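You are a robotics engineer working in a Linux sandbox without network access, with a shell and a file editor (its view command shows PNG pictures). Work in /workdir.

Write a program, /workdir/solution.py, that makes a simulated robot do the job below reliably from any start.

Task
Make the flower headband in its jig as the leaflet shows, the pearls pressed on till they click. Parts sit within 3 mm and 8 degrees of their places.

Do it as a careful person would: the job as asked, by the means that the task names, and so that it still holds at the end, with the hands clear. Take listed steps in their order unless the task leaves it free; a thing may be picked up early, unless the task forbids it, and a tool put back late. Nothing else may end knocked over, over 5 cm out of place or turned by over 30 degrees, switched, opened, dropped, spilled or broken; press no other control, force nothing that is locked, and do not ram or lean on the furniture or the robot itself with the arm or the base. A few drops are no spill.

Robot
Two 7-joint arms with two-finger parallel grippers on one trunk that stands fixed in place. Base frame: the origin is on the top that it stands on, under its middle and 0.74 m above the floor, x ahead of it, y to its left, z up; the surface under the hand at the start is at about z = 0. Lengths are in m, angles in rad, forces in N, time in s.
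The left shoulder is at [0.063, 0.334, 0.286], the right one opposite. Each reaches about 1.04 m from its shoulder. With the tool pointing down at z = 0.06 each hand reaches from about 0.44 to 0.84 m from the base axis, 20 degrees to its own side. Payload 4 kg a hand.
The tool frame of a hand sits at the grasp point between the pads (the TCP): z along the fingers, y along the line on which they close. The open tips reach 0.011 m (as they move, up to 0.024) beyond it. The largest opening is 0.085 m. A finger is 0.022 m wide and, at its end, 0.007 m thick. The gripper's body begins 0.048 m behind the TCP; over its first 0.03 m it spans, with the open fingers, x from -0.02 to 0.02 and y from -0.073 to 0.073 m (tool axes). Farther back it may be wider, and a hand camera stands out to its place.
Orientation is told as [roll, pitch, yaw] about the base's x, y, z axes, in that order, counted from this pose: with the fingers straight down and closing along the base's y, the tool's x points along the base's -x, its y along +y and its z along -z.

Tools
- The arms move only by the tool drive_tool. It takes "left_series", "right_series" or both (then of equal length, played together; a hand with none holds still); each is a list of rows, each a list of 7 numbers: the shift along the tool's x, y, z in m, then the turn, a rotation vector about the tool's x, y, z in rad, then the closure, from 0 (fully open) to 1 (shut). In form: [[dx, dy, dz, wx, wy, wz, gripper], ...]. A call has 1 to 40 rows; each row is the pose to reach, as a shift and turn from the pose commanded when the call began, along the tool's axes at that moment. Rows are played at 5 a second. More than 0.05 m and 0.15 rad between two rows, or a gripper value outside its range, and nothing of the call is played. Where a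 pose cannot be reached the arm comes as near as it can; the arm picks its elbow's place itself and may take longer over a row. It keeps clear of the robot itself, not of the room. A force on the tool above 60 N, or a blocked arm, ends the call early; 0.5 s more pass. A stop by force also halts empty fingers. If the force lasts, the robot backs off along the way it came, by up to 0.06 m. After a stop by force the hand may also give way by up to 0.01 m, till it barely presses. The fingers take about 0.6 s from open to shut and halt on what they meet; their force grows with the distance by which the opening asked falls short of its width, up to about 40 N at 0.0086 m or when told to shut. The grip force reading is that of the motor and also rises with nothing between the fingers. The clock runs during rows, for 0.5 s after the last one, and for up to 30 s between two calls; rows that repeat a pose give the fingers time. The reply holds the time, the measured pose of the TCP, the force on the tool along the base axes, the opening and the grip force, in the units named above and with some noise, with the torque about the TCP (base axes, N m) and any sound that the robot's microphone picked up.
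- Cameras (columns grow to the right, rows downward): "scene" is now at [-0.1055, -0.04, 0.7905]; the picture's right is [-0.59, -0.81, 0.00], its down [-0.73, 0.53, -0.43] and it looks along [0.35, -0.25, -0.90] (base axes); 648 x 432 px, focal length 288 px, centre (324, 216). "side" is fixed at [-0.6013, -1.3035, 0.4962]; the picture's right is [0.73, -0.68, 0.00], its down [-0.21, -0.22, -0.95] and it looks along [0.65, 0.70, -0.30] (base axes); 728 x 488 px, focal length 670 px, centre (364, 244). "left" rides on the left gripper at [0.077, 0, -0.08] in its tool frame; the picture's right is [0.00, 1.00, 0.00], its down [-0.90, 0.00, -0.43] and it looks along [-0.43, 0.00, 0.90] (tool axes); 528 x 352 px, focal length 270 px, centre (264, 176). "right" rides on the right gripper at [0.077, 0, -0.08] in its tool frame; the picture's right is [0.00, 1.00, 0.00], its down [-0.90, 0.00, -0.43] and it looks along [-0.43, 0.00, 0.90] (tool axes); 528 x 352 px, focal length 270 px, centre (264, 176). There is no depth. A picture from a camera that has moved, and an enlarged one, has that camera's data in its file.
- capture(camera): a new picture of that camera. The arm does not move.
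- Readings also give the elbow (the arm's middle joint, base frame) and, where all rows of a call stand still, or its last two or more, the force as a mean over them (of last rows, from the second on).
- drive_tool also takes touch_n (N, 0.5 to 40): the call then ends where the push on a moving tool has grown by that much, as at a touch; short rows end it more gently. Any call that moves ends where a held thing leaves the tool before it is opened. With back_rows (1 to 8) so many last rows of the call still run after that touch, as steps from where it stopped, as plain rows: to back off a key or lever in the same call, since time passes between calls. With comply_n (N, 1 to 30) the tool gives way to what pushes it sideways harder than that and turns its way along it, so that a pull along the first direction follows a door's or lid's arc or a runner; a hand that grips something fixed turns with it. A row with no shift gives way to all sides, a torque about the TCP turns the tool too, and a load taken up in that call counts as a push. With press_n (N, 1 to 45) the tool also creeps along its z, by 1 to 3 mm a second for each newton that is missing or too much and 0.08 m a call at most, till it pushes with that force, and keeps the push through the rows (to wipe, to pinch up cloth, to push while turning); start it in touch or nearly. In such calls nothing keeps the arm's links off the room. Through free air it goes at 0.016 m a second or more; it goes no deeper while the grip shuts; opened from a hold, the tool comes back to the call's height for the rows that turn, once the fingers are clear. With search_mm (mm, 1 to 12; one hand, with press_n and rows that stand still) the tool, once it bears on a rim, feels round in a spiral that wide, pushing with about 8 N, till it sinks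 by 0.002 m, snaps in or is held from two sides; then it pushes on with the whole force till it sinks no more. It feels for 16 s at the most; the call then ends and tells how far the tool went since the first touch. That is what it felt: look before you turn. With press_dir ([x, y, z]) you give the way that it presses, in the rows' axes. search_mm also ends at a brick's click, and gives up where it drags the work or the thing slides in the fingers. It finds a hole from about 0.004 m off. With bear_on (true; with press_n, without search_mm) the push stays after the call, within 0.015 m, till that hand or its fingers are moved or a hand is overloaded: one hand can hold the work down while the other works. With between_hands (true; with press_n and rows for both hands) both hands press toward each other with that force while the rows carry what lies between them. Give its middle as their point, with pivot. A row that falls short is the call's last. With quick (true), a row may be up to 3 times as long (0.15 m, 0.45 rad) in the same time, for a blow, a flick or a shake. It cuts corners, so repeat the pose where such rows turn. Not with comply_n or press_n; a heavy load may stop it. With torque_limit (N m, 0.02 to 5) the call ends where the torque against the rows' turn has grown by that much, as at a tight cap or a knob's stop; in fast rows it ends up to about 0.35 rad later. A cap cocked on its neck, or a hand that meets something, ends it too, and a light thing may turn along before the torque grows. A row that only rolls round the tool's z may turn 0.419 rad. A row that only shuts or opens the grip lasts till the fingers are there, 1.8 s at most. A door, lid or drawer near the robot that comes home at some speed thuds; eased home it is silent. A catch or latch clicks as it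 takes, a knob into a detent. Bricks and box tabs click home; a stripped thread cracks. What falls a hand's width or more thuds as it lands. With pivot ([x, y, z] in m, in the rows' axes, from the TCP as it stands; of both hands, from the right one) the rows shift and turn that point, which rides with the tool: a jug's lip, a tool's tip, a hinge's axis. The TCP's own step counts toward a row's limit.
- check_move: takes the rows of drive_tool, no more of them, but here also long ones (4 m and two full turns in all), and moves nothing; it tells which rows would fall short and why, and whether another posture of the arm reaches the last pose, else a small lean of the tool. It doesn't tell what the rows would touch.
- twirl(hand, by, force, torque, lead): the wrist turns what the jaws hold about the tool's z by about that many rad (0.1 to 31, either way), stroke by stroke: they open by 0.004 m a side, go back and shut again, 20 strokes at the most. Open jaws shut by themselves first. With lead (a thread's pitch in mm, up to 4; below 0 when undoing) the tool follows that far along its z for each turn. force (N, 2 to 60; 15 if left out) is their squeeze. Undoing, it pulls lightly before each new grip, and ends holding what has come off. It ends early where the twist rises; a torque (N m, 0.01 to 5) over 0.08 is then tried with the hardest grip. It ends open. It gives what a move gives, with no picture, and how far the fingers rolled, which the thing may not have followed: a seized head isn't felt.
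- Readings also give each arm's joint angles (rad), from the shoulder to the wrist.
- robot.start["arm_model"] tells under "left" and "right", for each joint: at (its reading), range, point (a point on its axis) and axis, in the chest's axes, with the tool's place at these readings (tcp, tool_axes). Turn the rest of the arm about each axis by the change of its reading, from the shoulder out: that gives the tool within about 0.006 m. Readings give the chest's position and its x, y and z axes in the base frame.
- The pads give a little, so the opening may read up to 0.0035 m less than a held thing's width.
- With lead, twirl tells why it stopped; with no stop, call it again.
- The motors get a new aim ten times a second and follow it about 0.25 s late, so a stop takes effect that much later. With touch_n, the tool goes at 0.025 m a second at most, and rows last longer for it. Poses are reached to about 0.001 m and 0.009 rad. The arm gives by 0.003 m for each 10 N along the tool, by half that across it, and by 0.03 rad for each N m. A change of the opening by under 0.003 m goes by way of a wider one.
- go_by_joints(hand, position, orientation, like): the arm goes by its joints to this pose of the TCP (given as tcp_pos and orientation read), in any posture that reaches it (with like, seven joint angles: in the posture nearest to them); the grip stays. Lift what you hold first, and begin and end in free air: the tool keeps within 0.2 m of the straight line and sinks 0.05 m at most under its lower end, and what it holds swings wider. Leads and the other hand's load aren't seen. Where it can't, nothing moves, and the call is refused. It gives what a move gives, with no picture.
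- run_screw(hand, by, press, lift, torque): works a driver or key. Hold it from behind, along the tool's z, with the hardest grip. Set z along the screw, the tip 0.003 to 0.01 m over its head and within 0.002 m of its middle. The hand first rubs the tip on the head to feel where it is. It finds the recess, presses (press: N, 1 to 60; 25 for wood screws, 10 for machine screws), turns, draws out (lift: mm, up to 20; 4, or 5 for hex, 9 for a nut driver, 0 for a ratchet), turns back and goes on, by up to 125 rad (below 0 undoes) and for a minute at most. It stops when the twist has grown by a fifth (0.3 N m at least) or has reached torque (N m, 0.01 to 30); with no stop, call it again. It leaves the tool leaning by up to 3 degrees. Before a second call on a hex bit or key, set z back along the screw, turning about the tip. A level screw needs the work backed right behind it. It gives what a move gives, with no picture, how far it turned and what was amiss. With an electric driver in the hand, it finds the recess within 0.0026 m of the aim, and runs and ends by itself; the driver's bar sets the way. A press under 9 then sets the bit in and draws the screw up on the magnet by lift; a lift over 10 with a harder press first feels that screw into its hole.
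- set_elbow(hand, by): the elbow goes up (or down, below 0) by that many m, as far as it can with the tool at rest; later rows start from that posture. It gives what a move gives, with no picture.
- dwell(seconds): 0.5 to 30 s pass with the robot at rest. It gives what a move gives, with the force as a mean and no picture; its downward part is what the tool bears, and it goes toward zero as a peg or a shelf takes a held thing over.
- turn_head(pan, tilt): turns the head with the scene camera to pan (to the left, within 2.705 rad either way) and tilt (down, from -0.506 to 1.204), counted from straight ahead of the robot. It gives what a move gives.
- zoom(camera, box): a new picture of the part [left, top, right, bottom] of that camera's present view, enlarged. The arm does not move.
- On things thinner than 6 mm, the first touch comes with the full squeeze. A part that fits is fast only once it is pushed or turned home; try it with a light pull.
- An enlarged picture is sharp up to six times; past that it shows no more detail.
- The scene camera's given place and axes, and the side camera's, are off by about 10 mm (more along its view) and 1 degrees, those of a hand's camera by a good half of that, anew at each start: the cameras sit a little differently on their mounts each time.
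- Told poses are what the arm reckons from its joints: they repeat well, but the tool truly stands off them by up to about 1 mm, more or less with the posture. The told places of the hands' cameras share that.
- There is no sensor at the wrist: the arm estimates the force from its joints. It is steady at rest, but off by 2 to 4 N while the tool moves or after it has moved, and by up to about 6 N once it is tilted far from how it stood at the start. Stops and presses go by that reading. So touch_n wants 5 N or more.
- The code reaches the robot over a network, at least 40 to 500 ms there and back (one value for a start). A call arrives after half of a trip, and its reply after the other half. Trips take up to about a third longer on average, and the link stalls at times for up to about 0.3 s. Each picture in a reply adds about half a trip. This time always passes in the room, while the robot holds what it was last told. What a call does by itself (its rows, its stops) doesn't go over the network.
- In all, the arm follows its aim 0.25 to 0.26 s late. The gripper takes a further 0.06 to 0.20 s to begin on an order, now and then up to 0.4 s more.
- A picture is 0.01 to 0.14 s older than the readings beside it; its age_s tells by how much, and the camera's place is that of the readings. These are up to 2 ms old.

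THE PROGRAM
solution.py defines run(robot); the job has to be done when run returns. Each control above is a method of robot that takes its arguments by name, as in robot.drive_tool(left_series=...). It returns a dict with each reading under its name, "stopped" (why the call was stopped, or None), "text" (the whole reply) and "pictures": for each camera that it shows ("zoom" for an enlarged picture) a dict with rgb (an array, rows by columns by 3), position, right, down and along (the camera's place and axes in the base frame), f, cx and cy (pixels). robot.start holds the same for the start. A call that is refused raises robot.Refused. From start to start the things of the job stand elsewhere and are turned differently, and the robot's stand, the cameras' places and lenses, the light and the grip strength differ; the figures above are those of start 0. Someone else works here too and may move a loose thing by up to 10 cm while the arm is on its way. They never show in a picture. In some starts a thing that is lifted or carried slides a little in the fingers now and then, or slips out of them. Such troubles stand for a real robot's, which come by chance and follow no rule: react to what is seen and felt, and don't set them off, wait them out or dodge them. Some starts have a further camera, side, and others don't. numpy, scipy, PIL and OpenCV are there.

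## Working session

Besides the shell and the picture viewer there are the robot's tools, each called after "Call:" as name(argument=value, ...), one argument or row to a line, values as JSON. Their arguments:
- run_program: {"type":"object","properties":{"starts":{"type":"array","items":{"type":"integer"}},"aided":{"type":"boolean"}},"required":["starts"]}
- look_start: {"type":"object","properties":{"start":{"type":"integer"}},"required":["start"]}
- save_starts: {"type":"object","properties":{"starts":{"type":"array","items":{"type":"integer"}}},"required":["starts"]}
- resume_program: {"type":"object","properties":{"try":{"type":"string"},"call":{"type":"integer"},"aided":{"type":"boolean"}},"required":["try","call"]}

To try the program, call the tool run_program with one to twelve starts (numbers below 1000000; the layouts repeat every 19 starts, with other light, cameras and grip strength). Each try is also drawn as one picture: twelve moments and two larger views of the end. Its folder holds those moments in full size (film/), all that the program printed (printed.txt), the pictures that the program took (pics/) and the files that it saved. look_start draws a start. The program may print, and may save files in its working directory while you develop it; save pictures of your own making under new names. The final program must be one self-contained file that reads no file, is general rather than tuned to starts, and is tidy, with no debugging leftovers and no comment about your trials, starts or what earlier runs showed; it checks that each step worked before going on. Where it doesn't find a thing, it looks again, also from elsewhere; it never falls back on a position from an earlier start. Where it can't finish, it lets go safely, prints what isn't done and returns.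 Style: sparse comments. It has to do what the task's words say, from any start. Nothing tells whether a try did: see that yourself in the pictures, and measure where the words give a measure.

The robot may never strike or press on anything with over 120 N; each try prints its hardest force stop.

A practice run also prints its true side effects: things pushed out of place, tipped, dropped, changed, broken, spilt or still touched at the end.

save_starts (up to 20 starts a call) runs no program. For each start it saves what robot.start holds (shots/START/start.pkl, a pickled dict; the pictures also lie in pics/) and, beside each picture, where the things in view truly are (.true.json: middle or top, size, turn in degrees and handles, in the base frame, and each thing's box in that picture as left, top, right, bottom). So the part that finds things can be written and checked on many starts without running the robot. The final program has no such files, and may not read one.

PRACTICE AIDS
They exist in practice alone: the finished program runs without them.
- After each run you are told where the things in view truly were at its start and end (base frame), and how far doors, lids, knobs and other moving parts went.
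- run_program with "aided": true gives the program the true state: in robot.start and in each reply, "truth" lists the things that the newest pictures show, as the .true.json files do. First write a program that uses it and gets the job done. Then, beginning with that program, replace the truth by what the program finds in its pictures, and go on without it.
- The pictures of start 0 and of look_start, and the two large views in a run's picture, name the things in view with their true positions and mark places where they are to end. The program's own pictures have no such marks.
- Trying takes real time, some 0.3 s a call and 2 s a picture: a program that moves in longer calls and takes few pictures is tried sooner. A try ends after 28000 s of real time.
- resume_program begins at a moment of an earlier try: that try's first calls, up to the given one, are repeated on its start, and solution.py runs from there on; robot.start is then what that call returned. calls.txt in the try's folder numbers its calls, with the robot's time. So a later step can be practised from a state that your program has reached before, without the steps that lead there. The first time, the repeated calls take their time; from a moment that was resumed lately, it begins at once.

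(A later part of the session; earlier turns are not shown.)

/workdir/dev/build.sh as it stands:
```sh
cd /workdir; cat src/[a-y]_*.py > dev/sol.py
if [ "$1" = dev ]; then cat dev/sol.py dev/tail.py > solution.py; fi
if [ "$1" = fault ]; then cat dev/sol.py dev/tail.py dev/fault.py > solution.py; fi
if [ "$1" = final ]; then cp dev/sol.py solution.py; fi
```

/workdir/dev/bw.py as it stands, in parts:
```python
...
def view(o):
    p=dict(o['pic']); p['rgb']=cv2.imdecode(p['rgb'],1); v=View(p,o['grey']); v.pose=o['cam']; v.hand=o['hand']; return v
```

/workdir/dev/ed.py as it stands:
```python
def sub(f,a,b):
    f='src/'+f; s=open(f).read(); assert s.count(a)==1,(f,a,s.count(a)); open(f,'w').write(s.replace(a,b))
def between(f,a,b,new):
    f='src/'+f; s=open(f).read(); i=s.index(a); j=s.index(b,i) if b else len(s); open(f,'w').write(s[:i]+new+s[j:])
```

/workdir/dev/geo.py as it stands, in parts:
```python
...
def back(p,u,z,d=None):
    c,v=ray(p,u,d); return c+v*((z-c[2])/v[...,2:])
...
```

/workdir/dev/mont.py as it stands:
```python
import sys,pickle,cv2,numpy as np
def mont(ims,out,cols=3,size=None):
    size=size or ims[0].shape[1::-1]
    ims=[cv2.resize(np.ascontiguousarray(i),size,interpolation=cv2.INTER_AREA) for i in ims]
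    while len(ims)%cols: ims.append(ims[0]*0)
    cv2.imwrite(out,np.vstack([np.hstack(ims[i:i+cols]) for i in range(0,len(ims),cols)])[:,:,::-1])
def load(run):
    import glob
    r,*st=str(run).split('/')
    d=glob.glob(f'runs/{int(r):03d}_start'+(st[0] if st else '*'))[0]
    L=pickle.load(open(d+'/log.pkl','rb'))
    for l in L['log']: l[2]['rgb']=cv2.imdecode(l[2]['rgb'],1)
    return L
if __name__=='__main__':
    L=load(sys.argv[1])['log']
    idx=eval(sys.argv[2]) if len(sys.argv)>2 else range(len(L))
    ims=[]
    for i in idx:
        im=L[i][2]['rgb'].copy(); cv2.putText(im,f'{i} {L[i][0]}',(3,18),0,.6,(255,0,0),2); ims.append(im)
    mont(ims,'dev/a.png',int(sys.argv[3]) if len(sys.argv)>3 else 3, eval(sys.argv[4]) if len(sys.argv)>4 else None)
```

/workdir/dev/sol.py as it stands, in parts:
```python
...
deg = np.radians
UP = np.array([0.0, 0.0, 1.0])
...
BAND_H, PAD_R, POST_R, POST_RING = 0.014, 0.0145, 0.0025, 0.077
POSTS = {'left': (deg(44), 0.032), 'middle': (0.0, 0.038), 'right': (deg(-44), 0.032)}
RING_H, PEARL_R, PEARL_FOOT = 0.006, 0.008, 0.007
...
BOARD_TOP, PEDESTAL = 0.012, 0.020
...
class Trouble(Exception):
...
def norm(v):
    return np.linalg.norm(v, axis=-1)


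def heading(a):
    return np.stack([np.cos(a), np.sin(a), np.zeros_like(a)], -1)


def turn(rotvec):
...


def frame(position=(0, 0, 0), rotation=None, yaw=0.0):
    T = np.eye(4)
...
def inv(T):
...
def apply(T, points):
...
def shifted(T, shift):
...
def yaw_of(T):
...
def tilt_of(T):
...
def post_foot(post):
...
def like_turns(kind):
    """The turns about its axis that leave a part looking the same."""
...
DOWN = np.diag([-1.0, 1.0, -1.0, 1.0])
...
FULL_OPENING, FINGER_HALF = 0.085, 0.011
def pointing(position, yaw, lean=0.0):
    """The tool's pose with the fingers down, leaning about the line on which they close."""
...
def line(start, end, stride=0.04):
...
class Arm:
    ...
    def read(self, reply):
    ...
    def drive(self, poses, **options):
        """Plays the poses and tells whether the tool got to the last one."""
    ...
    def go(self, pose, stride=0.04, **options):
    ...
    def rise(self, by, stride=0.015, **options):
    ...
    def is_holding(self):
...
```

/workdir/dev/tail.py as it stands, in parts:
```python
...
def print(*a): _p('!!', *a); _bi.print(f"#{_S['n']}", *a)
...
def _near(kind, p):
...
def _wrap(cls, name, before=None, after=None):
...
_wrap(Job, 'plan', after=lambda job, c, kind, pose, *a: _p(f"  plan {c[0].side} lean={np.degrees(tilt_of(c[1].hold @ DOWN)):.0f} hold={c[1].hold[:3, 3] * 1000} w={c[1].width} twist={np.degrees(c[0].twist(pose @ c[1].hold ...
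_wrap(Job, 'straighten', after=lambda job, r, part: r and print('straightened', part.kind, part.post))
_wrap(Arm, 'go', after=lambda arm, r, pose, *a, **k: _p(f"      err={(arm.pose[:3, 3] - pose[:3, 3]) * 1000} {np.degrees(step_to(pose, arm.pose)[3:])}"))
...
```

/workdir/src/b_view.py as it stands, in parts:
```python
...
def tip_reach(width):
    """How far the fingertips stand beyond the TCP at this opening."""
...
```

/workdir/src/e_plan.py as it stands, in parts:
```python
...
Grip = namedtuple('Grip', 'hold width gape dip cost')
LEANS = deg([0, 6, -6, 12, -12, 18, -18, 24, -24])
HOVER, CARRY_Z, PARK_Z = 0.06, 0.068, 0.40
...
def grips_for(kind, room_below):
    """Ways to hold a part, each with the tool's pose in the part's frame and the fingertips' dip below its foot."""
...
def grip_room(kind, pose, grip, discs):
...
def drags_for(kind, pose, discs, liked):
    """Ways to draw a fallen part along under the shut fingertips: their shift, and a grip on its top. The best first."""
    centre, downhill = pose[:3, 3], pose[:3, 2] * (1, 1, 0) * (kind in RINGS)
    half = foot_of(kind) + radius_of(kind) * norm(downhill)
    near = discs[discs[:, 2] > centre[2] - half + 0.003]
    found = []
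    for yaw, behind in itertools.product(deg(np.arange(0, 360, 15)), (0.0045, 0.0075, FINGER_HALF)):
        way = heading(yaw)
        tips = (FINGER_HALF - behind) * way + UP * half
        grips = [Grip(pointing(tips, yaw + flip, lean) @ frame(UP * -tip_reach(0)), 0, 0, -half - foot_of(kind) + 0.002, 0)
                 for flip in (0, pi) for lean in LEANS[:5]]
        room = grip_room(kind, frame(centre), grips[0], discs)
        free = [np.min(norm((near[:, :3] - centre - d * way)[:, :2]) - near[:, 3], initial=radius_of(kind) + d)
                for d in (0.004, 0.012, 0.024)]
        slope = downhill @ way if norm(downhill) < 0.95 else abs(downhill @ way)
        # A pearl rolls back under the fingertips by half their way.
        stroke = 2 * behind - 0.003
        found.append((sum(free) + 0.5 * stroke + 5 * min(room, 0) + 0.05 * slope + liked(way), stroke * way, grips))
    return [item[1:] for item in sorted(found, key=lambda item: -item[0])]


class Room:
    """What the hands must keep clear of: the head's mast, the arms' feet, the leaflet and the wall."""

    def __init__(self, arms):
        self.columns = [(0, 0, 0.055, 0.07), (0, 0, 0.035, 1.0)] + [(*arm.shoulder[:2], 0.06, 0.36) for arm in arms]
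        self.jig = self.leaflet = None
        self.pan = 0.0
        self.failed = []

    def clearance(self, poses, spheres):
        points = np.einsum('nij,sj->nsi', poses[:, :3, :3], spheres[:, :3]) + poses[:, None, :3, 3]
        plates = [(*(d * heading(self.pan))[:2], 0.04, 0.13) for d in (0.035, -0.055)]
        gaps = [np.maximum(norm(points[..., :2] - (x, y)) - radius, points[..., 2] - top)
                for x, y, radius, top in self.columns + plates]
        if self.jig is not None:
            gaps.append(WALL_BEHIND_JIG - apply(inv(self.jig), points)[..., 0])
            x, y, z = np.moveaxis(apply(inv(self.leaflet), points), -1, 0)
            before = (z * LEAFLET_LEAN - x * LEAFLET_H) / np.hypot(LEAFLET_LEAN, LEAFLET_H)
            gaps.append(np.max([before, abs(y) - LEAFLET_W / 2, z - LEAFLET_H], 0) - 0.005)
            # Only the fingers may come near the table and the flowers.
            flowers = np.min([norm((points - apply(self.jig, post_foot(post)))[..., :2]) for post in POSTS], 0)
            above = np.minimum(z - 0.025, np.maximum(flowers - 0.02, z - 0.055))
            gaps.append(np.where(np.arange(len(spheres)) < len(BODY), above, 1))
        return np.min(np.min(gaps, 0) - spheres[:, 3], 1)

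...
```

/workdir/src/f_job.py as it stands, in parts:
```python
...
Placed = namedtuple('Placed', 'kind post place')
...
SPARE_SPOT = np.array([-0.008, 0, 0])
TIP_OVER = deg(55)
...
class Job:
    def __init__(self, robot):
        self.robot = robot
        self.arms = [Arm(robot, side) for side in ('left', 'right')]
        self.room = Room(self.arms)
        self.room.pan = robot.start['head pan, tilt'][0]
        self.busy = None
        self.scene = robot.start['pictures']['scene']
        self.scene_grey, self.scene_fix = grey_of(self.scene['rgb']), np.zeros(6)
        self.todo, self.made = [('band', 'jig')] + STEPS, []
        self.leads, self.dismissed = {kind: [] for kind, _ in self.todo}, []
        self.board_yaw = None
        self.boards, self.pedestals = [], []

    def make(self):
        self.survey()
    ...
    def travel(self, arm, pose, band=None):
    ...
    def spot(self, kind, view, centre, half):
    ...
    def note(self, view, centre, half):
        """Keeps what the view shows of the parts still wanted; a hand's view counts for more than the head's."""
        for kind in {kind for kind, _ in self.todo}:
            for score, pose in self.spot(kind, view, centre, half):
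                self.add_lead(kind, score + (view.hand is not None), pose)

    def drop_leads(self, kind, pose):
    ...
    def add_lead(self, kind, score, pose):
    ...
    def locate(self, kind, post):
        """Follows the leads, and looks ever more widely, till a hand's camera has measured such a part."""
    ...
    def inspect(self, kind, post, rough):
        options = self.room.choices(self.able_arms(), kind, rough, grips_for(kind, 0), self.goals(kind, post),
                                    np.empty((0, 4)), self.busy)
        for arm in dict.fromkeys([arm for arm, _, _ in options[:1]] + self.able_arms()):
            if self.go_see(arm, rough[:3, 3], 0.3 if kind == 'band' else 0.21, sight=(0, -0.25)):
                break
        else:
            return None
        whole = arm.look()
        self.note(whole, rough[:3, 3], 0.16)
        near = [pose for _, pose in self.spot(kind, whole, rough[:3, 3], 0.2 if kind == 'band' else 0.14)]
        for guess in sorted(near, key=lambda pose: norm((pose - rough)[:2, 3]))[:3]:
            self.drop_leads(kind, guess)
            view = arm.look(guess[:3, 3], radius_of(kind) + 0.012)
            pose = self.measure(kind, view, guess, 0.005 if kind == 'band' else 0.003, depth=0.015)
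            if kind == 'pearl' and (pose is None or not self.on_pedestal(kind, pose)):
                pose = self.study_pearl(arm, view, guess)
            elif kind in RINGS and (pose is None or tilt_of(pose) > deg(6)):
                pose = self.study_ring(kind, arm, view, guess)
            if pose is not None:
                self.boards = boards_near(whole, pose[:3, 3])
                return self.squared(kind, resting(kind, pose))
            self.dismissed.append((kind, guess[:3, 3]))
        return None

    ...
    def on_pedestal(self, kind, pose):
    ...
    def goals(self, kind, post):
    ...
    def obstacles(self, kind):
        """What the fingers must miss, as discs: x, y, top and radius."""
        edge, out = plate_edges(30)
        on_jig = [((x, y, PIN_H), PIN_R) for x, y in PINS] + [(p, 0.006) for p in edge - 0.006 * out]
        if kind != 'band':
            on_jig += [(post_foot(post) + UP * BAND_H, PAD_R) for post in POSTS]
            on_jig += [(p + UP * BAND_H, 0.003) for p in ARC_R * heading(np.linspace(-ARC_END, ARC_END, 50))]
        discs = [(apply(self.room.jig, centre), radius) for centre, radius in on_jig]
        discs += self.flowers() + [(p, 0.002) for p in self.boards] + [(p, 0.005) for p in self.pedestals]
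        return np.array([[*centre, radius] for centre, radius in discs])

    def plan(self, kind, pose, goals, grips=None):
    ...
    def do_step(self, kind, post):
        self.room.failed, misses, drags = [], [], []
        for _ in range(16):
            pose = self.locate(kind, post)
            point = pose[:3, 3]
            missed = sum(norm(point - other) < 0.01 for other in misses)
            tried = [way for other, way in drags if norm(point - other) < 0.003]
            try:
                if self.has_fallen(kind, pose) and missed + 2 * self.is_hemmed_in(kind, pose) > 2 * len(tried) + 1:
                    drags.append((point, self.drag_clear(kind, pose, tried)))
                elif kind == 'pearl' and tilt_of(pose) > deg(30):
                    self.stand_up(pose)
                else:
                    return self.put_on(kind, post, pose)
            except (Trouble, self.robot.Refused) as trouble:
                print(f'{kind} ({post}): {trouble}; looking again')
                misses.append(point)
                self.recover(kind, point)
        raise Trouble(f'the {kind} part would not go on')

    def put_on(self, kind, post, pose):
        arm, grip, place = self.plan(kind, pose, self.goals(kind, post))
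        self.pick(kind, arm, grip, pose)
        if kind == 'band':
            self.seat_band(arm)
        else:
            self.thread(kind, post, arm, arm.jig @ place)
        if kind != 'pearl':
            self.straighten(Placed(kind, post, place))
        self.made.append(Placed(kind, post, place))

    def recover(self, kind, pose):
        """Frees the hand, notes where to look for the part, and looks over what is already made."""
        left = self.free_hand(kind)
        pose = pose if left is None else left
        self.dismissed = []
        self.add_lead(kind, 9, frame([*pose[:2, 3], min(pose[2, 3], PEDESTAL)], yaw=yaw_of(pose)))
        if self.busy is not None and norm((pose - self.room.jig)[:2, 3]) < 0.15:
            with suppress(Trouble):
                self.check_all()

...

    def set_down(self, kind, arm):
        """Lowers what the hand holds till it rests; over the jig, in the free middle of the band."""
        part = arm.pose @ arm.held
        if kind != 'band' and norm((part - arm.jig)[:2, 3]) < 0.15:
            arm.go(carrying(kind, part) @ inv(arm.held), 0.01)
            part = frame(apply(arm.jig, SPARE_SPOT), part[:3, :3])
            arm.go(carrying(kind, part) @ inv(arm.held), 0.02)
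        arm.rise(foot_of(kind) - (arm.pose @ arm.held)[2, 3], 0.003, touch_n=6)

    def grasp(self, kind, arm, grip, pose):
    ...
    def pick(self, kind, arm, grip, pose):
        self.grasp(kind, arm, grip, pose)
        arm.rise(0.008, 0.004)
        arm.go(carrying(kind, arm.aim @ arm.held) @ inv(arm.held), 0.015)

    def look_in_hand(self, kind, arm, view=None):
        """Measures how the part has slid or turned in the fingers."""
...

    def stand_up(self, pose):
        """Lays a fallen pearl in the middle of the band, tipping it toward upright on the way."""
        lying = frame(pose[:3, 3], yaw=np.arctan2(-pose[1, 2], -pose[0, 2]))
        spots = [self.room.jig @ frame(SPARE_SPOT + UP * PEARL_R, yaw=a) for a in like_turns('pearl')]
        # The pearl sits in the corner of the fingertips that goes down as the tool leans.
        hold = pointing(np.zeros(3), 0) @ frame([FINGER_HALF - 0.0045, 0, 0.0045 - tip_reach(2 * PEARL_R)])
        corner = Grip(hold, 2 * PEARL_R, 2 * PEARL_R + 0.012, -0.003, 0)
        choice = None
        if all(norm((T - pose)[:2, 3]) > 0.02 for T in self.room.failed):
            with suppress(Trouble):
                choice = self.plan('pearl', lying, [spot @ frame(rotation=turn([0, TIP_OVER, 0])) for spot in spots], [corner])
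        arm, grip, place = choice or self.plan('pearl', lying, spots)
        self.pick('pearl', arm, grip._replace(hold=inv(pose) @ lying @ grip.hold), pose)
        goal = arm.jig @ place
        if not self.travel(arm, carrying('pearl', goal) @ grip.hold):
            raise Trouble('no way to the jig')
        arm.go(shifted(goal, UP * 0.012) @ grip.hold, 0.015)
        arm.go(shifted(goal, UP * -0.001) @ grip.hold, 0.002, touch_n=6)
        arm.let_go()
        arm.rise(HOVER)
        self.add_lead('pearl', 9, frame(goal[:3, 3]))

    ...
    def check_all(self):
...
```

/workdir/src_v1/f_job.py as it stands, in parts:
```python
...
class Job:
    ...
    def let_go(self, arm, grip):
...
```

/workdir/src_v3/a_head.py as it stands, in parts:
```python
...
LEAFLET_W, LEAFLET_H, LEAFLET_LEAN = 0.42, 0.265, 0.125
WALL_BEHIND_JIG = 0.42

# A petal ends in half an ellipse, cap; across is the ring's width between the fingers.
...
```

```bash
cd /workdir && export OMP_NUM_THREADS=1 && PYTHONPATH=dev python3 - <<'E'
from ed import *
sub('e_plan.py',"0.05 * slope + liked(way), stroke","0.05 * slope + liked @ way, stroke")
sub('f_job.py',"        self.boards, self.pedestals = [], []\n","        self.boards, self.pedestals = [], []\n        self.whereabouts = None\n")
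sub('f_job.py',"""            on_jig += [(post_foot(post) + UP * BAND_H, PAD_R) for post in POSTS]
""","""            on_jig += [(post_foot(post) + UP * BAND_H, PAD_R) for post in POSTS]
            on_jig += [(post_foot(post) + UP * height, POST_R) for post, (_, height) in POSTS.items()]
""")
sub('f_job.py',"            pose = self.locate(kind, post)\n","            pose = self.whereabouts = self.locate(kind, post)\n")
sub('f_job.py',"""self.drag_clear(kind, pose, tried)))
""","""self.drag_clear(kind, pose, tried)))
                    self.recover(kind)
""")
sub('f_job.py',"self.recover(kind, point)","self.recover(kind)")
sub('f_job.py',"""        self.pick(kind, arm, grip, pose)
        if kind == 'band':""","""        self.pick(kind, arm, grip, pose)
        self.whereabouts = arm.jig @ place
        if kind == 'band':""")
between('f_job.py','    def recover(','    def set_down(','''    def recover(self, kind):
        """Frees the hand, notes where to look for the part, and looks over what is already made."""
        self.free_hand(kind)
        x, y, z = self.whereabouts[:3, 3]
        self.dismissed = []
        self.add_lead(kind, 9, frame([x, y, min(z, PEDESTAL)], yaw=yaw_of(self.whereabouts)))
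        if self.busy is not None and norm((self.whereabouts - self.room.jig)[:2, 3]) < 0.15:
            with suppress(Trouble):
                self.check_all()

    def free_hand(self, kind):
        """Sets down what the hand holds and draws back."""
        arm = self.busy
        if arm is not None and arm.held is not None:
            with suppress(Trouble):
                if arm.is_holding():
                    self.set_down(kind, arm)
            self.whereabouts = arm.pose @ arm.held
            arm.let_go()
        if arm is not None and arm.aim[2, 3] < 0.1:
            arm.rise(HOVER)

''')
sub('f_job.py',"""        self.grasp(kind, arm, grip, pose)
        arm.rise(0.008, 0.004)
""","""        self.grasp(kind, arm, grip, pose)
        if self.on_pedestal(kind, pose):
            self.pedestals.append(np.r_[pose[:2, 3], PEDESTAL])
        arm.rise(0.008, 0.004)
""")
between('f_job.py','    def stand_up(','        self.pick(\'pearl\'','''    # ---- parts that have fallen

    def has_fallen(self, kind, pose):
        posts = apply(self.room.jig, [post_foot(post) for post in POSTS])
        mounted = self.on_pedestal(kind, pose) or norm((posts - pose[:3, 3])[:, :2]).min() < 0.003
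        return kind != 'band' and not (mounted and tilt_of(pose) < deg(10))

    def is_hemmed_in(self, kind, pose):
        pose, discs = frame(pose[:3, 3]) if kind == 'pearl' else pose, self.obstacles(kind)
        upright_grips = grips_for(kind, 0)[::len(LEANS)]
        return tilt_of(pose) > deg(25) or all(grip_room(kind, pose, grip, discs) < 0.0015 for grip in upright_grips)

    def drag_clear(self, kind, pose, tried):
        """Draws a part away from what it lies against, or over onto its face; tells which way."""
        start = frame(pose[:3, 3])
        inward = (self.room.jig - start)[:3, 3] * (1, 1, 0)
        liked = 0.008 * inward / (norm(inward) + 0.01) - 0.04 * sum(tried)
        for stroke, grips in drags_for(kind, pose, self.obstacles(kind), liked)[:8]:
            with suppress(Trouble):
                arm, grip, _ = self.plan(kind, start, [shifted(start, stroke)], grips)
                break
        else:
            return np.zeros(3)
        top, arm.opening = start @ grip.hold, 0
        if self.travel(arm, shifted(top, UP * HOVER)) and arm.go(shifted(top, UP * 0.012), 0.015):
            arm.go(shifted(top, UP * -0.003), 0.002, touch_n=5)
            arm.drive([arm.aim] * 3 + line(arm.aim, shifted(arm.aim, stroke), 0.0015), press_n=6)
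        return stroke / norm(stroke)

    def stand_up(self, pose):
        """Lays a fallen pearl in the middle of the band, tipping it toward upright on the way."""
        lying = frame(pose[:3, 3], yaw=np.arctan2(-pose[1, 2], -pose[0, 2]))
        spots = [self.room.jig @ frame(SPARE_SPOT + UP * PEARL_R, yaw=a) for a in like_turns('pearl')]
        # The pearl sits in the corner of the fingertips that goes down as the tool leans.
        hold = pointing(np.zeros(3), 0) @ frame([FINGER_HALF - 0.0045, 0, 0.0045 - tip_reach(2 * PEARL_R)])
        corner = Grip(hold, 2 * PEARL_R, 2 * PEARL_R + 0.012, -0.003, 0)
        choice = None
        if grip_room('pearl', lying, corner, self.obstacles('pearl')) > 0.002 and all(
                norm((T - pose)[:2, 3]) > 0.02 for T in self.room.failed):
            with suppress(Trouble):
                choice = self.plan('pearl', lying, [spot @ frame(rotation=turn([0, TIP_OVER, 0])) for spot in spots], [corner])
        arm, grip, place = choice or self.plan('pearl', lying, spots)
''')
sub('f_job.py',"""        near = [pose for _, pose in self.spot(kind, whole, rough[:3, 3], 0.2 if kind == 'band' else 0.14)]
        for guess in sorted(near, key=lambda pose: norm((pose - rough)[:2, 3]))[:3]:
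""","""        near = self.spot(kind, whole, rough[:3, 3], 0.2 if kind == 'band' else 0.14)
        for _, guess in sorted(near, key=lambda lead: norm((lead[1] - rough)[:2, 3]) - 0.2 * min(lead[0], 0.6))[:3]:
""")
E
cat > dev/fault.py <<'E'


# ======== development only: made-up troubles, to exercise the recoveries
import zlib as _zl, collections as _co
_F = {'rng': None, 'done': _co.Counter(), 'mode': None}
_RATE = {'band': 0.0, 'pearl': 0.75, 'yellow': 0.6, 'white': 0.6}; _OTHER = 0.25; _MOST = 2
_MODES = ['early', 'way', 'late', 'late', 'late']
_pick = Job.pick
def _fpick(job, kind, arm, grip, pose):
    _pick(job, kind, arm, grip, pose)
    if _F['rng'] is None: _F['rng'] = np.random.default_rng(_zl.crc32(job.robot.start['pictures']['scene']['rgb'].tobytes()))
    rng, key = _F['rng'], job.todo[0]; _F['mode'] = None
    if _sys._getframe(1).f_code.co_name == 'stand_up': return
    if _F['done'][key] < (1 if kind == 'pearl' else _MOST) and rng.random() < _RATE.get(kind, _OTHER):
        _F['mode'] = rng.choice(_MODES)
        print('FAULT', kind, key[1], _F['mode'])
    _F['done'][key] += 1
Job.pick = _fpick
_drive = Arm.drive
def _fdrive(arm, poses, **k):
    mode, rng = _F['mode'], _F['rng']
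    if arm.held is not None and mode in ('early', 'way', 'late'):
        _F['mode'] = None
        n = {'early': 1, 'way': int(rng.integers(1, len(poses))), 'late': len(poses) - int(rng.integers(0, 3))}[mode]
        _drive(arm, poses[:max(n, 1)], **k)
        arm.opening = arm.grip.width + 0.014
        return _drive(arm, [arm.aim] * 3)
    return _drive(arm, poses, **k)
Arm.drive = _fdrive
_lih = Job.look_in_hand
def _flih(job, kind, arm, view=None):
    _lih(job, kind, arm, view)
    if _F['mode'] == 'down':
        _F['mode'] = None; raise Trouble('made-up')
    if _F['mode'] == 'miss':
        _F['n'] = _F.get('n', 0) + 1
        if _F['n'] % 2 == 0 or kind == 'band': _F['mode'] = None
        arm.held = shifted(arm.held, (0.0045 if kind == 'band' else 0.0026) * heading(_F['rng'].uniform(0, 6.3)))
Job.look_in_hand = _flih
E
python3 - <<'E'
s=open('/workdir/dev/tail.py').read()
s=s.replace("_wrap(Job, 'straighten'","""def _where(job, kind, pose):
    t, q = _near(kind, pose[:3, 3])
    return f"at {apply(inv(job.room.jig), pose[:3, 3]) * 1000} tilt {np.degrees(tilt_of(pose)):.0f}" + (f" (true {t['tilt']}, off {(pose[:3, 3] - q) * 1000})" if t else '')
_wrap(Job, 'drag_clear', after=lambda job, r, kind, pose, tried: print('dragged', kind, _where(job, kind, pose), 'way', job.room.jig[:3, :3].T @ r))
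_wrap(Job, 'locate', after=lambda job, r, kind, post: job.has_fallen(kind, r) and print('found', kind, _where(job, kind, r)))
_wrap(Job, 'straighten'""")
open('/workdir/dev/tail.py','w').write(s)
E
sh dev/build.sh fault; cat dev/t9.py | head -40
```

```text
from dbg import *
import json,time
class R: pass
lay=pickle.load(open('dev/lay.pkl','rb'))
names=['band','green','pink','white','purple','yellow','blue','yellow','pearl','pearl','pearl']
for i in range(19):
    r=R(); r.start=s=pickle.load(open(f'shots/{i}/start.pkl','rb')); p=s['pictures']['scene']
    t=json.load(open(f'shots/{i}/pics/000_scene.true.json'))['things']
    v=View(p,grey_of(p['rgb'])); jig=spot_jig(v,[.3,0],.8)[0][1]; sc,lf=spot_leaflet(v,jig)
    arms=[Arm(r,h) for h in ('left','right')]; room=Room(arms); room.jig,room.leaflet=jig,lf; room.pan=s['head pan, tilt'][0]
    o=f'{i}'; t0=time.time()
    posts={'green':['middle'],'pink':['middle'],'white':['middle'],'purple':['left'],'blue':['right'],'yellow':['left','right'],'pearl':list(POSTS)}
    for k,th in zip(names,t):
        worst=None
        if k=='band':
            y=deg(th['yaw']+90); pose=frame(np.array([*th['centre'][:2],0])-.022*heading(y),yaw=y); G=[[jig]]
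        else:
            pose=frame(th['centre'],yaw=deg(th['yaw'])); n=RINGS[k].petals if k in RINGS else 24
            G=[[jig@frame(post_foot(po)+UP*.02,yaw=PETAL_YAW+2*pi*j/n) for j in range(n)] for po in posts[k]]
        res=[]
        for goals in G:
            c=room.choices(arms,k,pose,grips_for(k,.008),goals,[],None)
            res.append((c[0][0],c[0][1].arm.side[0],np.degrees(tilt_of(c[0][1].grip.hold@DOWN))) if c else (99,'-',0))
        w=max(res); o+=f' {k[:2]}:{w[0]:.1f}{w[1]}{w[2]:.0f}'
    print(o,f'{time.time()-t0:.1f}s',[round(float(np.degrees(a.present_twist()))) for a in arms],[(a.offset*1000).round(1).tolist() for a in arms])
```

```bash
cd /workdir && export OMP_NUM_THREADS=1 && cat > dev/v7.py <<'E'
from dbg import *
import time
class R:
    class Refused(Exception): pass
for s,kind,nmade in ((19,'pearl',10),(21,'pearl',8),(23,'pearl',10),(28,'pearl',9),(27,'yellow',5)):
    L=load(f'15/{s}'); r=R(); r.start=pickle.load(open(f'shots/{s}/start.pkl','rb')); job=Job(r)
    job.room.jig,job.room.leaflet=L['jig'],L['leaflet']
    for a in job.arms: a.jig=L['jig']; a.can_follow=lambda p:True
    for k,post in job.todo[:nmade]: job.made.append(Placed(k,post,inv(L['jig'])@job.goals(k,post)[0]))
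    if kind=='pearl': pose=[F for F in L['fits'] if F['who']=='grasp' and F['kind']=='pearl'][-1]['out'][0]
    else: pose=frame([.330,-.283,.025],turn(pi/2*heading(deg(19))))
    t0=time.time(); print(s,apply(inv(L['jig']),pose[:3,3])*1000,job.has_fallen(kind,pose),job.is_hemmed_in(kind,pose))
    inward=(L['jig']-pose)[:3,3]*(1,1,0)
    D=drags_for(kind,pose,job.obstacles(kind),0.008*inward/(norm(inward)+.01))
    print('  ',[(d*1000).round(1)[:2].tolist() for d,g in D[:5]])
    arm,grip,_=job.plan(kind,frame(pose[:3,3]),[frame(pose[:3,3]+D[0][0])],D[0][1]); print('  ',arm.side,grip.hold[:3,3]*1000,np.degrees(tilt_of(grip.hold@DOWN)),grip_room(kind,frame(pose[:3,3]),grip,job.obstacles(kind)),time.time()-t0)
E
python3 dev/v7.py; python3 dev/t6.py | cut -c1-250 | sed 's/leaf.*band//' | head -40
```

```text
19 [-8.73 43.18  7.14] True True
   [[13.4, -13.4], [-0.0, -19.0], [3.1, -11.6], [6.0, -10.4], [8.5, -8.5]]
   right [ 1.79 -1.79 31.09] 6.000000000000086 0.0002826686234722424 0.16376948356628418
21 [ 61.63 -29.85  21.44] True True
   [[-16.5, 9.5], [-18.4, 4.9], [-10.4, 6.0], [-11.6, 3.1], [-5.2, 3.0]]
   right [ 0.    0.   31.23] 0.0 -0.0009184769203961791 0.2038884162902832
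23 [-36.12 -33.84   7.  ] True True
   [[8.5, 8.5], [3.0, 5.2], [4.2, 4.2], [6.0, 10.4], [10.4, 6.0]]
   right [ 2.47  2.47 31.23] 0.0 0.0009888194003113138 0.1801295280456543
28 [24.48 74.95  7.  ] True True
   [[-4.9, 18.4], [0.0, 19.0], [-13.4, 13.4], [-6.0, 10.4], [4.9, 18.4]]
   left [ 0.    0.   31.23] 0.0 0.00014986113903534817 0.17583107948303223
27 [58.8 92.  13. ] True True
   [[-4.9, 18.4], [0.0, 19.0], [-9.5, 16.5], [-3.1, 11.6], [0.0, 12.0]]
   right [ 0.    0.   41.73] 0.0 0.023041708522189838 0.15613317489624023
0 jig 1 0.94 [ 0.257 -0.488] 4  0.90/1 gr: pi:0.22,0.19!,0.18!,0.17!,0.07! pu: bl: wh:0.08!,0.07!,0.07!,0.06!,0.06!,0.06!,0.06!,0.05!,0.05!,0.05!,0.04!,0.04!,0.03!,0.03!,0.02!,0.01! ye:0.03! pe:3.35,3.34,3.29 2.2s
1 jig 1 1.35 [ 0.268 -0.071] 4  0.98/1 gr:0.50 pi:0.51,0.23!,0.22!,0.21!,0.08! pu:0.54 bl:0.45 wh:0.42,0.07!,0.06!,0.05!,0.04!,0.04!,0.04!,0.04!,0.04!,0.04!,0.04!,0.04!,0.03!,0.03!,0.02! ye:0.25,0.16,0.07! pe:3.64,3.56,
2 jig 1 0.91 [ 0.257 -0.484] 2  0.76/0 gr: pi:0.32,0.16!,0.16!,0.14! pu:0.24 bl:0.18 wh:0.19,0.05!,0.05!,0.05!,0.04!,0.04!,0.04!,0.04! ye:0.04! pe:3.24,3.24,3.18 2.1s
3 jig 1 1.18 [ 0.277 -0.074] 2  0.83/-0 gr:0.31 pi:0.40,0.18!,0.17!,0.14!,0.07! pu:0.36 bl:0.23 wh:0.17,0.08!,0.08!,0.05!,0.05!,0.05!,0.05!,0.05!,0.05!,0.04!,0.04! ye:0.09,0.09,0.07!,0.06!,0.06!,0.06!,0.06! pe:3.34,3.32,3.
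4 jig 1 1.15 [0.284 0.023] 4  0.99/-1 gr:0.52 pi:0.55,0.22!,0.20!,0.18!,0.07!,0.06! pu:0.55 bl:0.45 wh:0.45,0.09!,0.09!,0.08!,0.08!,0.08!,0.07!,0.07!,0.07!,0.06!,0.06!,0.06!,0.05!,0.05!,0.05!,0.03! ye:0.23,0.22,0.07!,0.07
5 jig 1 1.15 [0.212 0.062] 2  0.97/0 gr:0.56 pi:0.50,0.21!,0.17!,0.15!,0.08!,0.06! pu:0.52 bl:0.42 wh:0.52,0.10!,0.07!,0.06!,0.06!,0.06!,0.06!,0.06!,0.05!,0.05!,0.05!,0.05!,0.04!,0.03! ye:0.34,0.27,0.07! pe:3.42,3.39,3.
6 jig 1 1.25 [ 0.238 -0.167] 44  0.87/-1 gr:0.45 pi:0.38!,0.20!,0.18!,0.16! pu:0.46 bl:0.47 wh:0.46,0.08!,0.08!,0.08!,0.07!,0.06!,0.06!,0.05!,0.05!,0.02!,0.02!,0.01! ye:0.20,0.14!,0.07!,0.06! pe:3.99,3.98,3.98 2.0s
7 jig 1 1.12 [0.241 0.007] 2  0.92/-1 gr:0.52! pi:0.39!,0.20!,0.19!,0.19!,0.06! pu:0.47! bl:0.37! wh:0.29!,0.10!,0.08!,0.08!,0.07!,0.07!,0.06!,0.06!,0.06!,0.06!,0.06!,0.05!,0.05!,0.03!,0.02!,0.02! ye:0.29!,0.17!,0.06!,0
8 jig 1 1.21 [ 0.278 -0.373] 4  0.61/3 gr: pi:0.12!,0.12!,0.09! pu: bl:0.29 wh:0.21,0.07!,0.07!,0.06!,0.06!,0.05!,0.05!,0.05!,0.05!,0.04!,0.03!,0.02!,0.02!,0.02!,0.01! ye:0.04! pe:3.50,3.47,3.45 1.8s
9 jig 1 1.32 [ 0.29 -0.08] 4  0.89/0 gr:0.47 pi:0.36,0.21!,0.21!,0.20! pu:0.51 bl:0.41 wh:0.44,0.08!,0.08!,0.08!,0.07!,0.07!,0.07!,0.07!,0.07!,0.06!,0.06!,0.06!,0.06!,0.05!,0.04!,0.03!,0.01! ye:0.29,0.19!,0.06!,0.05!,0
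10 jig 1 1.21 [ 0.296 -0.169] 4  0.83/-2 gr:0.51 pi:0.19!,0.17!,0.13!,0.08!,0.08! pu:0.55 bl:0.39 wh:0.42,0.08!,0.06!,0.06!,0.06!,0.06!,0.06!,0.06!,0.04!,0.04!,0.03!,0.02!,0.02!,0.02! ye:0.27,0.23,0.07!,0.06!,0.06!,0.05
11 jig 1 1.15 [0.286 0.11 ] 4  0.80/2 gr:0.56 pi:0.55,0.19!,0.18!,0.10! pu:0.54 bl:0.41 wh:0.48,0.06!,0.05!,0.05!,0.05!,0.05!,0.05!,0.05!,0.05!,0.05!,0.04!,0.04!,0.04!,0.04!,0.04!,0.02!,0.02! ye:0.36,0.30,0.06! pe:3.40,
12 jig 1 1.36 [ 0.265 -0.373] 2  0.92/0 gr:0.20 pi:0.22!,0.20!,0.19!,0.07! pu:0.13 bl:0.25 wh:0.34,0.08!,0.07!,0.05!,0.05!,0.05!,0.05!,0.03! ye:0.07!,0.07!,0.02!,0.01! pe:3.53,3.49,3.49 1.4s
13 jig 1 1.17 [0.259 0.115] 2  0.95/2 gr:0.59 pi:0.49,0.19!,0.18!,0.18!,0.08! pu:0.55 bl:0.45 wh:0.40,0.06!,0.06!,0.06!,0.05!,0.05!,0.05!,0.05!,0.05!,0.05!,0.05!,0.05!,0.04!,0.03!,0.02!,0.02! ye:0.34,0.33 pe:3.36,3.32,3
14 jig 1 1.27 [ 0.268 -0.272] 4  0.64/3 gr:0.21 pi:0.12!,0.12!,0.12!,0.09 pu: bl:0.37 wh:0.36,0.08!,0.08!,0.07!,0.07!,0.06!,0.06!,0.05!,0.05!,0.05!,0.05!,0.05!,0.03!,0.03!,0.02!,0.02! ye:0.21,0.06!,0.06!,0.06!,0.06! pe:
15 jig 1 1.26 [ 0.29  -0.395] 0  0.81/2 gr: pi:0.17!,0.15!,0.15!,0.07! pu: bl:0.33 wh:0.11,0.06!,0.06!,0.06!,0.06!,0.06!,0.06!,0.06!,0.06!,0.05!,0.05!,0.03!,0.03!,0.02!,0.02!,0.01! ye:0.06! pe:3.65!,3.57!,3.51! 1.5s
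16 jig 1 1.38 [ 0.275 -0.398] -2  0.86/-3 gr:0.46 pi:0.21!,0.20!,0.15! pu:0.48 bl:0.40 wh:0.36,0.07!,0.05!,0.05!,0.05!,0.05!,0.04!,0.04!,0.04!,0.04!,0.04!,0.03!,0.03!,0.02!,0.02! ye:0.21,0.07!,0.06,0.05!,0.02! pe:3.53!,3
17 jig 1 1.29 [ 0.266 -0.073] 2  0.91/1 gr:0.52 pi:0.48,0.24!,0.21!,0.16!,0.08! pu:0.51 bl:0.40 wh:0.44,0.09!,0.09!,0.09!,0.08!,0.07!,0.07!,0.07!,0.06!,0.06!,0.05!,0.05!,0.05!,0.04!,0.04!,0.02! ye:0.31,0.24,0.06! pe:3.55,3
18 jig 1 1.08 [ 0.265 -0.064] 2  0.85/1 gr:0.46 pi:0.45,0.20!,0.17!,0.16!,0.06! pu:0.44 bl:0.30 wh:0.29,0.05!,0.05!,0.05!,0.05!,0.05!,0.05!,0.04!,0.04!,0.04!,0.04!,0.04!,0.04!,0.02!,0.02!,0.02!,0.02!,0.01! ye:0.11,0.07,0.0
19 jig 1 1.13 [ 0.284 -0.476] 2  0.91/1 gr: pi:0.30,0.19!,0.19!,0.18!,0.07! pu: bl:0.34 wh:0.13,0.07!,0.07!,0.06!,0.05!,0.05!,0.05!,0.05!,0.05!,0.05!,0.05!,0.04!,0.03!,0.02! ye:0.08,0.08,0.06! pe:3.57,3.54,3.47,3.18! 2
20 jig 1 1.34 [ 0.265 -0.088] 4  0.84/1 gr:0.50 pi:0.40,0.20!,0.18!,0.15!,0.08! pu:0.47 bl:0.38 wh:0.35,0.11!,0.06!,0.06!,0.05!,0.05!,0.05!,0.05!,0.05!,0.05!,0.05!,0.04!,0.04!,0.04!,0.04!,0.04!,0.02!,0.02! ye:0.23,0.17,0
21 jig 1 0.94 [ 0.29  -0.476] 2  0.85/2 gr: pi:0.33,0.18!,0.17!,0.16! pu: bl:0.26 wh:0.20,0.06!,0.06!,0.06!,0.05!,0.05!,0.05!,0.05!,0.05!,0.04!,0.04!,0.04!,0.02!,0.01! ye:0.04! pe:3.35!,3.32,3.27! 1.8s
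22 jig 1 1.29 [ 0.283 -0.077] -2  0.99/2 gr:0.47 pi:0.48,0.21!,0.20!,0.20!,0.08!,0.07! pu:0.49 bl:0.41 wh:0.44,0.08!,0.06!,0.05!,0.05!,0.05!,0.04!,0.04!,0.04!,0.04!,0.04!,0.04!,0.03!,0.03!,0.03!,0.03!,0.03!,0.02! ye:0.14,
23 jig 1 1.10 [0.263 0.029] 2  0.96/-1 gr:0.56 pi:0.54,0.21!,0.20!,0.20! pu:0.53 bl:0.47 wh:0.52,0.11!,0.10!,0.09!,0.07!,0.07!,0.04!,0.04!,0.02!,0.02!,0.02! ye:0.44,0.36,0.05! pe:3.62,3.55,3.42 2.0s
24 jig 1 0.93 [0.212 0.067] 0  0.85/-2 gr:0.48 pi:0.43,0.18!,0.18!,0.16! pu:0.37 bl:0.15 wh:0.32,0.08!,0.07!,0.06!,0.05!,0.05!,0.04!,0.04!,0.04!,0.02! ye:0.24,0.18,0.06!,0.06!,0.06!,0.06!,0.05!,0.05!,0.03!,0.01! pe:3.36,
25 jig 1 1.30 [ 0.23  -0.134] 44  0.90/-1 gr:0.49 pi:0.35,0.21!,0.20!,0.18! pu:0.47 bl:0.40 wh:0.44,0.10!,0.08!,0.08!,0.07!,0.05!,0.05!,0.05!,0.05!,0.05!,0.05!,0.05!,0.02!,0.02!,0.01! ye:0.33,0.22,0.07!,0.07!,0.02!,0.01! 
26 jig 1 1.04 [0.254 0.046] 2  0.96/1 gr:0.43 pi:0.31,0.20!,0.20!,0.19!,0.08! pu:0.44 bl:0.34 wh:0.23,0.06!,0.05!,0.05!,0.05!,0.05!,0.04!,0.04!,0.04!,0.04!,0.04!,0.04!,0.04!,0.03!,0.03!,0.02!,0.02! ye:0.21,0.11,0.07!,0.0
27 jig 1 1.36 [ 0.26  -0.361] 4  0.82/1 gr: pi:0.19!,0.15!,0.15!,0.08! pu: bl:0.35 wh:0.45,0.08!,0.07!,0.07!,0.07!,0.06!,0.06!,0.05!,0.01! ye:0.03! pe:3.63,3.61,3.53 2.1s
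28 jig 1 1.26 [ 0.278 -0.097] 4  0.84/-2 gr:0.53 pi:0.41,0.20!,0.20!,0.18! pu:0.54 bl:0.43 wh:0.40,0.10!,0.09!,0.08!,0.07!,0.07!,0.07!,0.07!,0.05!,0.05!,0.05!,0.04!,0.04!,0.03! ye:0.24,0.22,0.08!,0.06!,0.05 pe:3.58,3.5
29 jig 1 1.22 [ 0.281 -0.178] -2  0.93/-2 gr:0.45 pi:0.33,0.21!,0.21!,0.19!,0.07! pu:0.47 bl:0.35 wh:0.34,0.07!,0.06!,0.05!,0.05!,0.05!,0.05!,0.04!,0.04!,0.04!,0.04!,0.04!,0.03!,0.03!,0.02! ye:0.30,0.27,0.04! pe:3.60,3.
30 jig 1 1.27 [0.271 0.128] -4  0.86/0 gr:0.57 pi:0.51,0.18!,0.15!,0.12!,0.08! pu:0.55 bl:0.47 wh:0.45,0.06!,0.06!,0.06!,0.06!,0.06!,0.05!,0.05!,0.05!,0.04!,0.04!,0.04!,0.04!,0.03!,0.03!,0.02!,0.02! ye:0.34,0.28,0.06! pe
31 jig 1 1.21 [ 0.265 -0.388] 0  0.73/-2 gr:0.03 pi:0.17!,0.14!,0.13! pu: bl:0.21 wh:0.18,0.05!,0.05!,0.05!,0.04!,0.04!,0.04!,0.04!,0.03!,0.03!,0.03!,0.03!,0.03!,0.03!,0.02!,0.01! ye:0.06!,0.06!,0.03! pe:3.53,3.53,3.51
32 jig 1 1.25 [0.29  0.133] -2  0.97/2 gr:0.57 pi:0.56,0.21!,0.17!,0.16!,0.09! pu:0.55 bl:0.49 wh:0.51,0.12!,0.09!,0.08!,0.08!,0.07!,0.07!,0.06!,0.06!,0.06!,0.05!,0.05!,0.04!,0.03!,0.03!,0.02! ye:0.37,0.30 pe:3.48!,3.47
33 jig 1 1.21 [ 0.263 -0.265] 2  0.95/1 gr:0.37 pi:0.21!,0.20!,0.19!,0.19,0.07! pu: bl:0.45 wh:0.42,0.08!,0.07!,0.07!,0.07!,0.06!,0.06!,0.06!,0.05!,0.05!,0.04!,0.03!,0.02! ye:0.21,0.06!,0.06!,0.06! pe:3.53,3.52,3.46 2.0s
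34 jig 1 1.24 [ 0.274 -0.376] 2  0.69/0 gr:0.14 pi:0.16!,0.13!,0.12! pu: bl:0.19 wh:0.16,0.07!,0.06!,0.06!,0.06!,0.05!,0.05!,0.04!,0.04!,0.03!,0.01! ye:0.07!,0.07!,0.06!,0.05! pe:3.43,3.43,3.40 1.9s
35 jig 1 1.29 [ 0.271 -0.362] 4  0.89/-3 gr:0.53 pi:0.22!,0.18!,0.15! pu:0.49 bl:0.37 wh:0.30,0.04! ye:0.14,0.06!,0.05!,0.03! pe:3.39,3.36,3.33 1.9s
36 jig 1 1.27 [ 0.269 -0.082] 2  0.87/-3 gr:0.56 pi:0.21!,0.20!,0.17,0.16!,0.09! pu:0.56 bl:0.46 wh:0.43,0.08!,0.07!,0.06!,0.06!,0.04!,0.04!,0.04!,0.04!,0.04!,0.04!,0.04!,0.03!,0.03!,0.03!,0.02! ye:0.31,0.24,0.07!,0.05! 
37 jig 1 1.42 [ 0.268 -0.077] 0  0.84/3 gr:0.36 pi:0.34,0.20!,0.18!,0.15!,0.07! pu:0.40 bl:0.23 wh:0.25,0.09!,0.07!,0.06!,0.06!,0.06!,0.05!,0.05!,0.05!,0.05!,0.04!,0.04!,0.03!,0.03!,0.02!,0.02! ye:0.22,0.12,0.06!,0.06!,0.
```

```bash
cd /workdir && python3 - <<'E'
import json,glob
for s in (5,6,0):
    seen={}
    for f in glob.glob(f'shots/{s}/pics/*.true.json'):
        for t in json.load(open(f))['things']:
            seen[(t['name'],tuple(t['centre']))]=t
    print(s,[(k[0],k[1]) for k in seen if 'ring' not in k[0] and 'pearl' not in k[0]])
E
ls dev/scenes*.png
```

```text
5 [('headband', (0.235, 0.299, 0.019)), ('leaflet', (0.54, 0.073, 0.133)), ('leaflet', (0.564, 0.83, 0.133)), ('bead board', (0.26, 0.615, 0.013)), ('petal board', (0.156, -0.142, 0.013))]
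6 [('headband', (0.031, -0.169, 0.019)), ('petal board', (0.386, -0.392, 0.013)), ('leaflet', (0.393, 0.151, 0.133))]
0 [('headband', (0.228, -0.189, 0.019)), ('screw finial', (0.382, 0.015, 0.03)), ('barrel bead', (0.334, 0.015, 0.028)), ('spacer bead', (0.286, 0.015, 0.024)), ('round bead', (0.382, 0.065, 0.028)), ('spacer bead', (0.334, 0.065, 0.024))]
dev/scenes0.png
dev/scenes12.png
dev/scenes18.png
dev/scenes6.png
```

View /workdir/dev/scenes6.png

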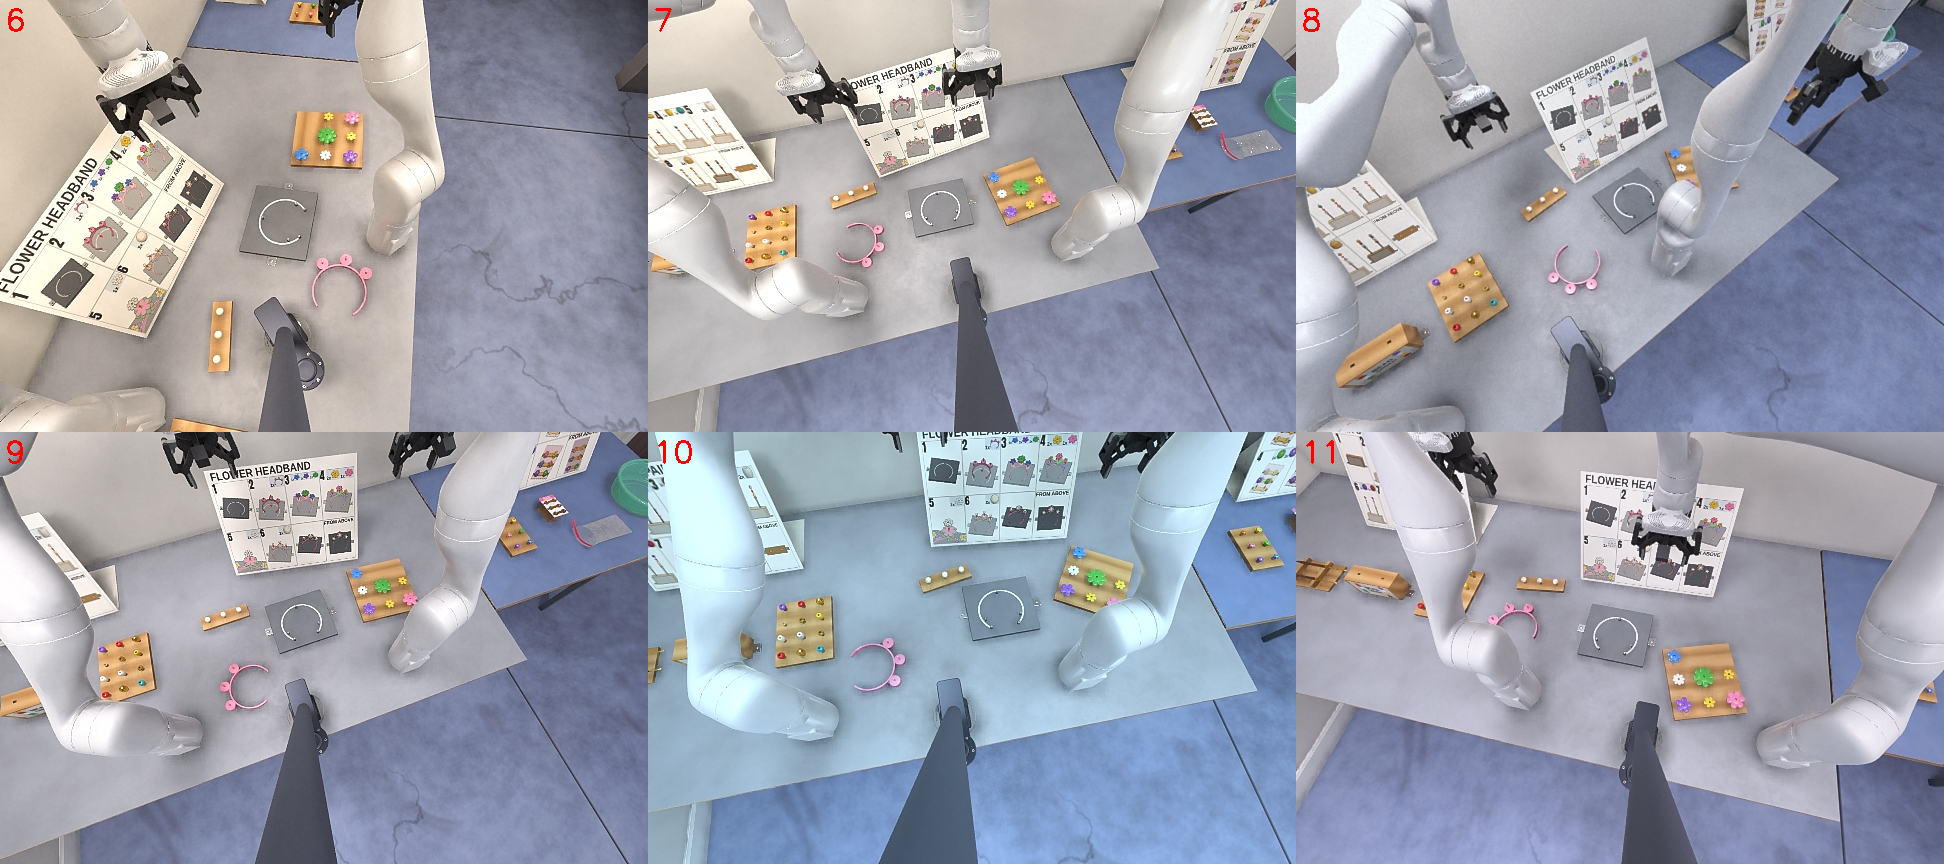

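```bash
cd /workdir && export OMP_NUM_THREADS=1 && PYTHONPATH=dev python3 - <<'E'
from ed import *
sub('a_head.py',"WALL_BEHIND_JIG = 0.42\n","WALL_BEHIND_JIG, NEXT_LEAFLETS = 0.42, (0.15, 0.5)\n")
sub('e_plan.py',"""            gaps.append(WALL_BEHIND_JIG - apply(inv(self.jig), points)[..., 0])
""","""            x, y, z = np.moveaxis(apply(inv(self.jig), points), -1, 0)
            gaps.append(WALL_BEHIND_JIG - x)
            gaps.append(np.max([NEXT_LEAFLETS[0] - x, NEXT_LEAFLETS[1] - abs(y), z - LEAFLET_H], 0))
""")
sub('e_plan.py',"the arms' feet, the leaflet and the wall","the arms' feet, the leaflets and the wall")
sub('f_job.py',"""                self.add_lead(kind, score + (view.hand is not None), pose)
""","""                if view.hand is not None or score > 0.1:
                    self.add_lead(kind, score if view.hand is None else 2 * score, pose)
""")
sub('f_job.py',"self.add_lead(kind, 9, frame","self.add_lead(kind, np.inf, frame")
sub('f_job.py',"self.add_lead('pearl', 9, frame","self.add_lead('pearl', np.inf, frame")
E
sh dev/build.sh fault; python3 dev/v7.py | head -3
```

```text
19 [-8.73 43.18  7.14] True True
   [[13.4, -13.4], [-0.0, -19.0], [3.1, -11.6], [6.0, -10.4], [8.5, -8.5]]
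   right [ 1.79 -1.79 31.09] 6.000000000000086 0.0002826686234722424 0.14989805221557617
```

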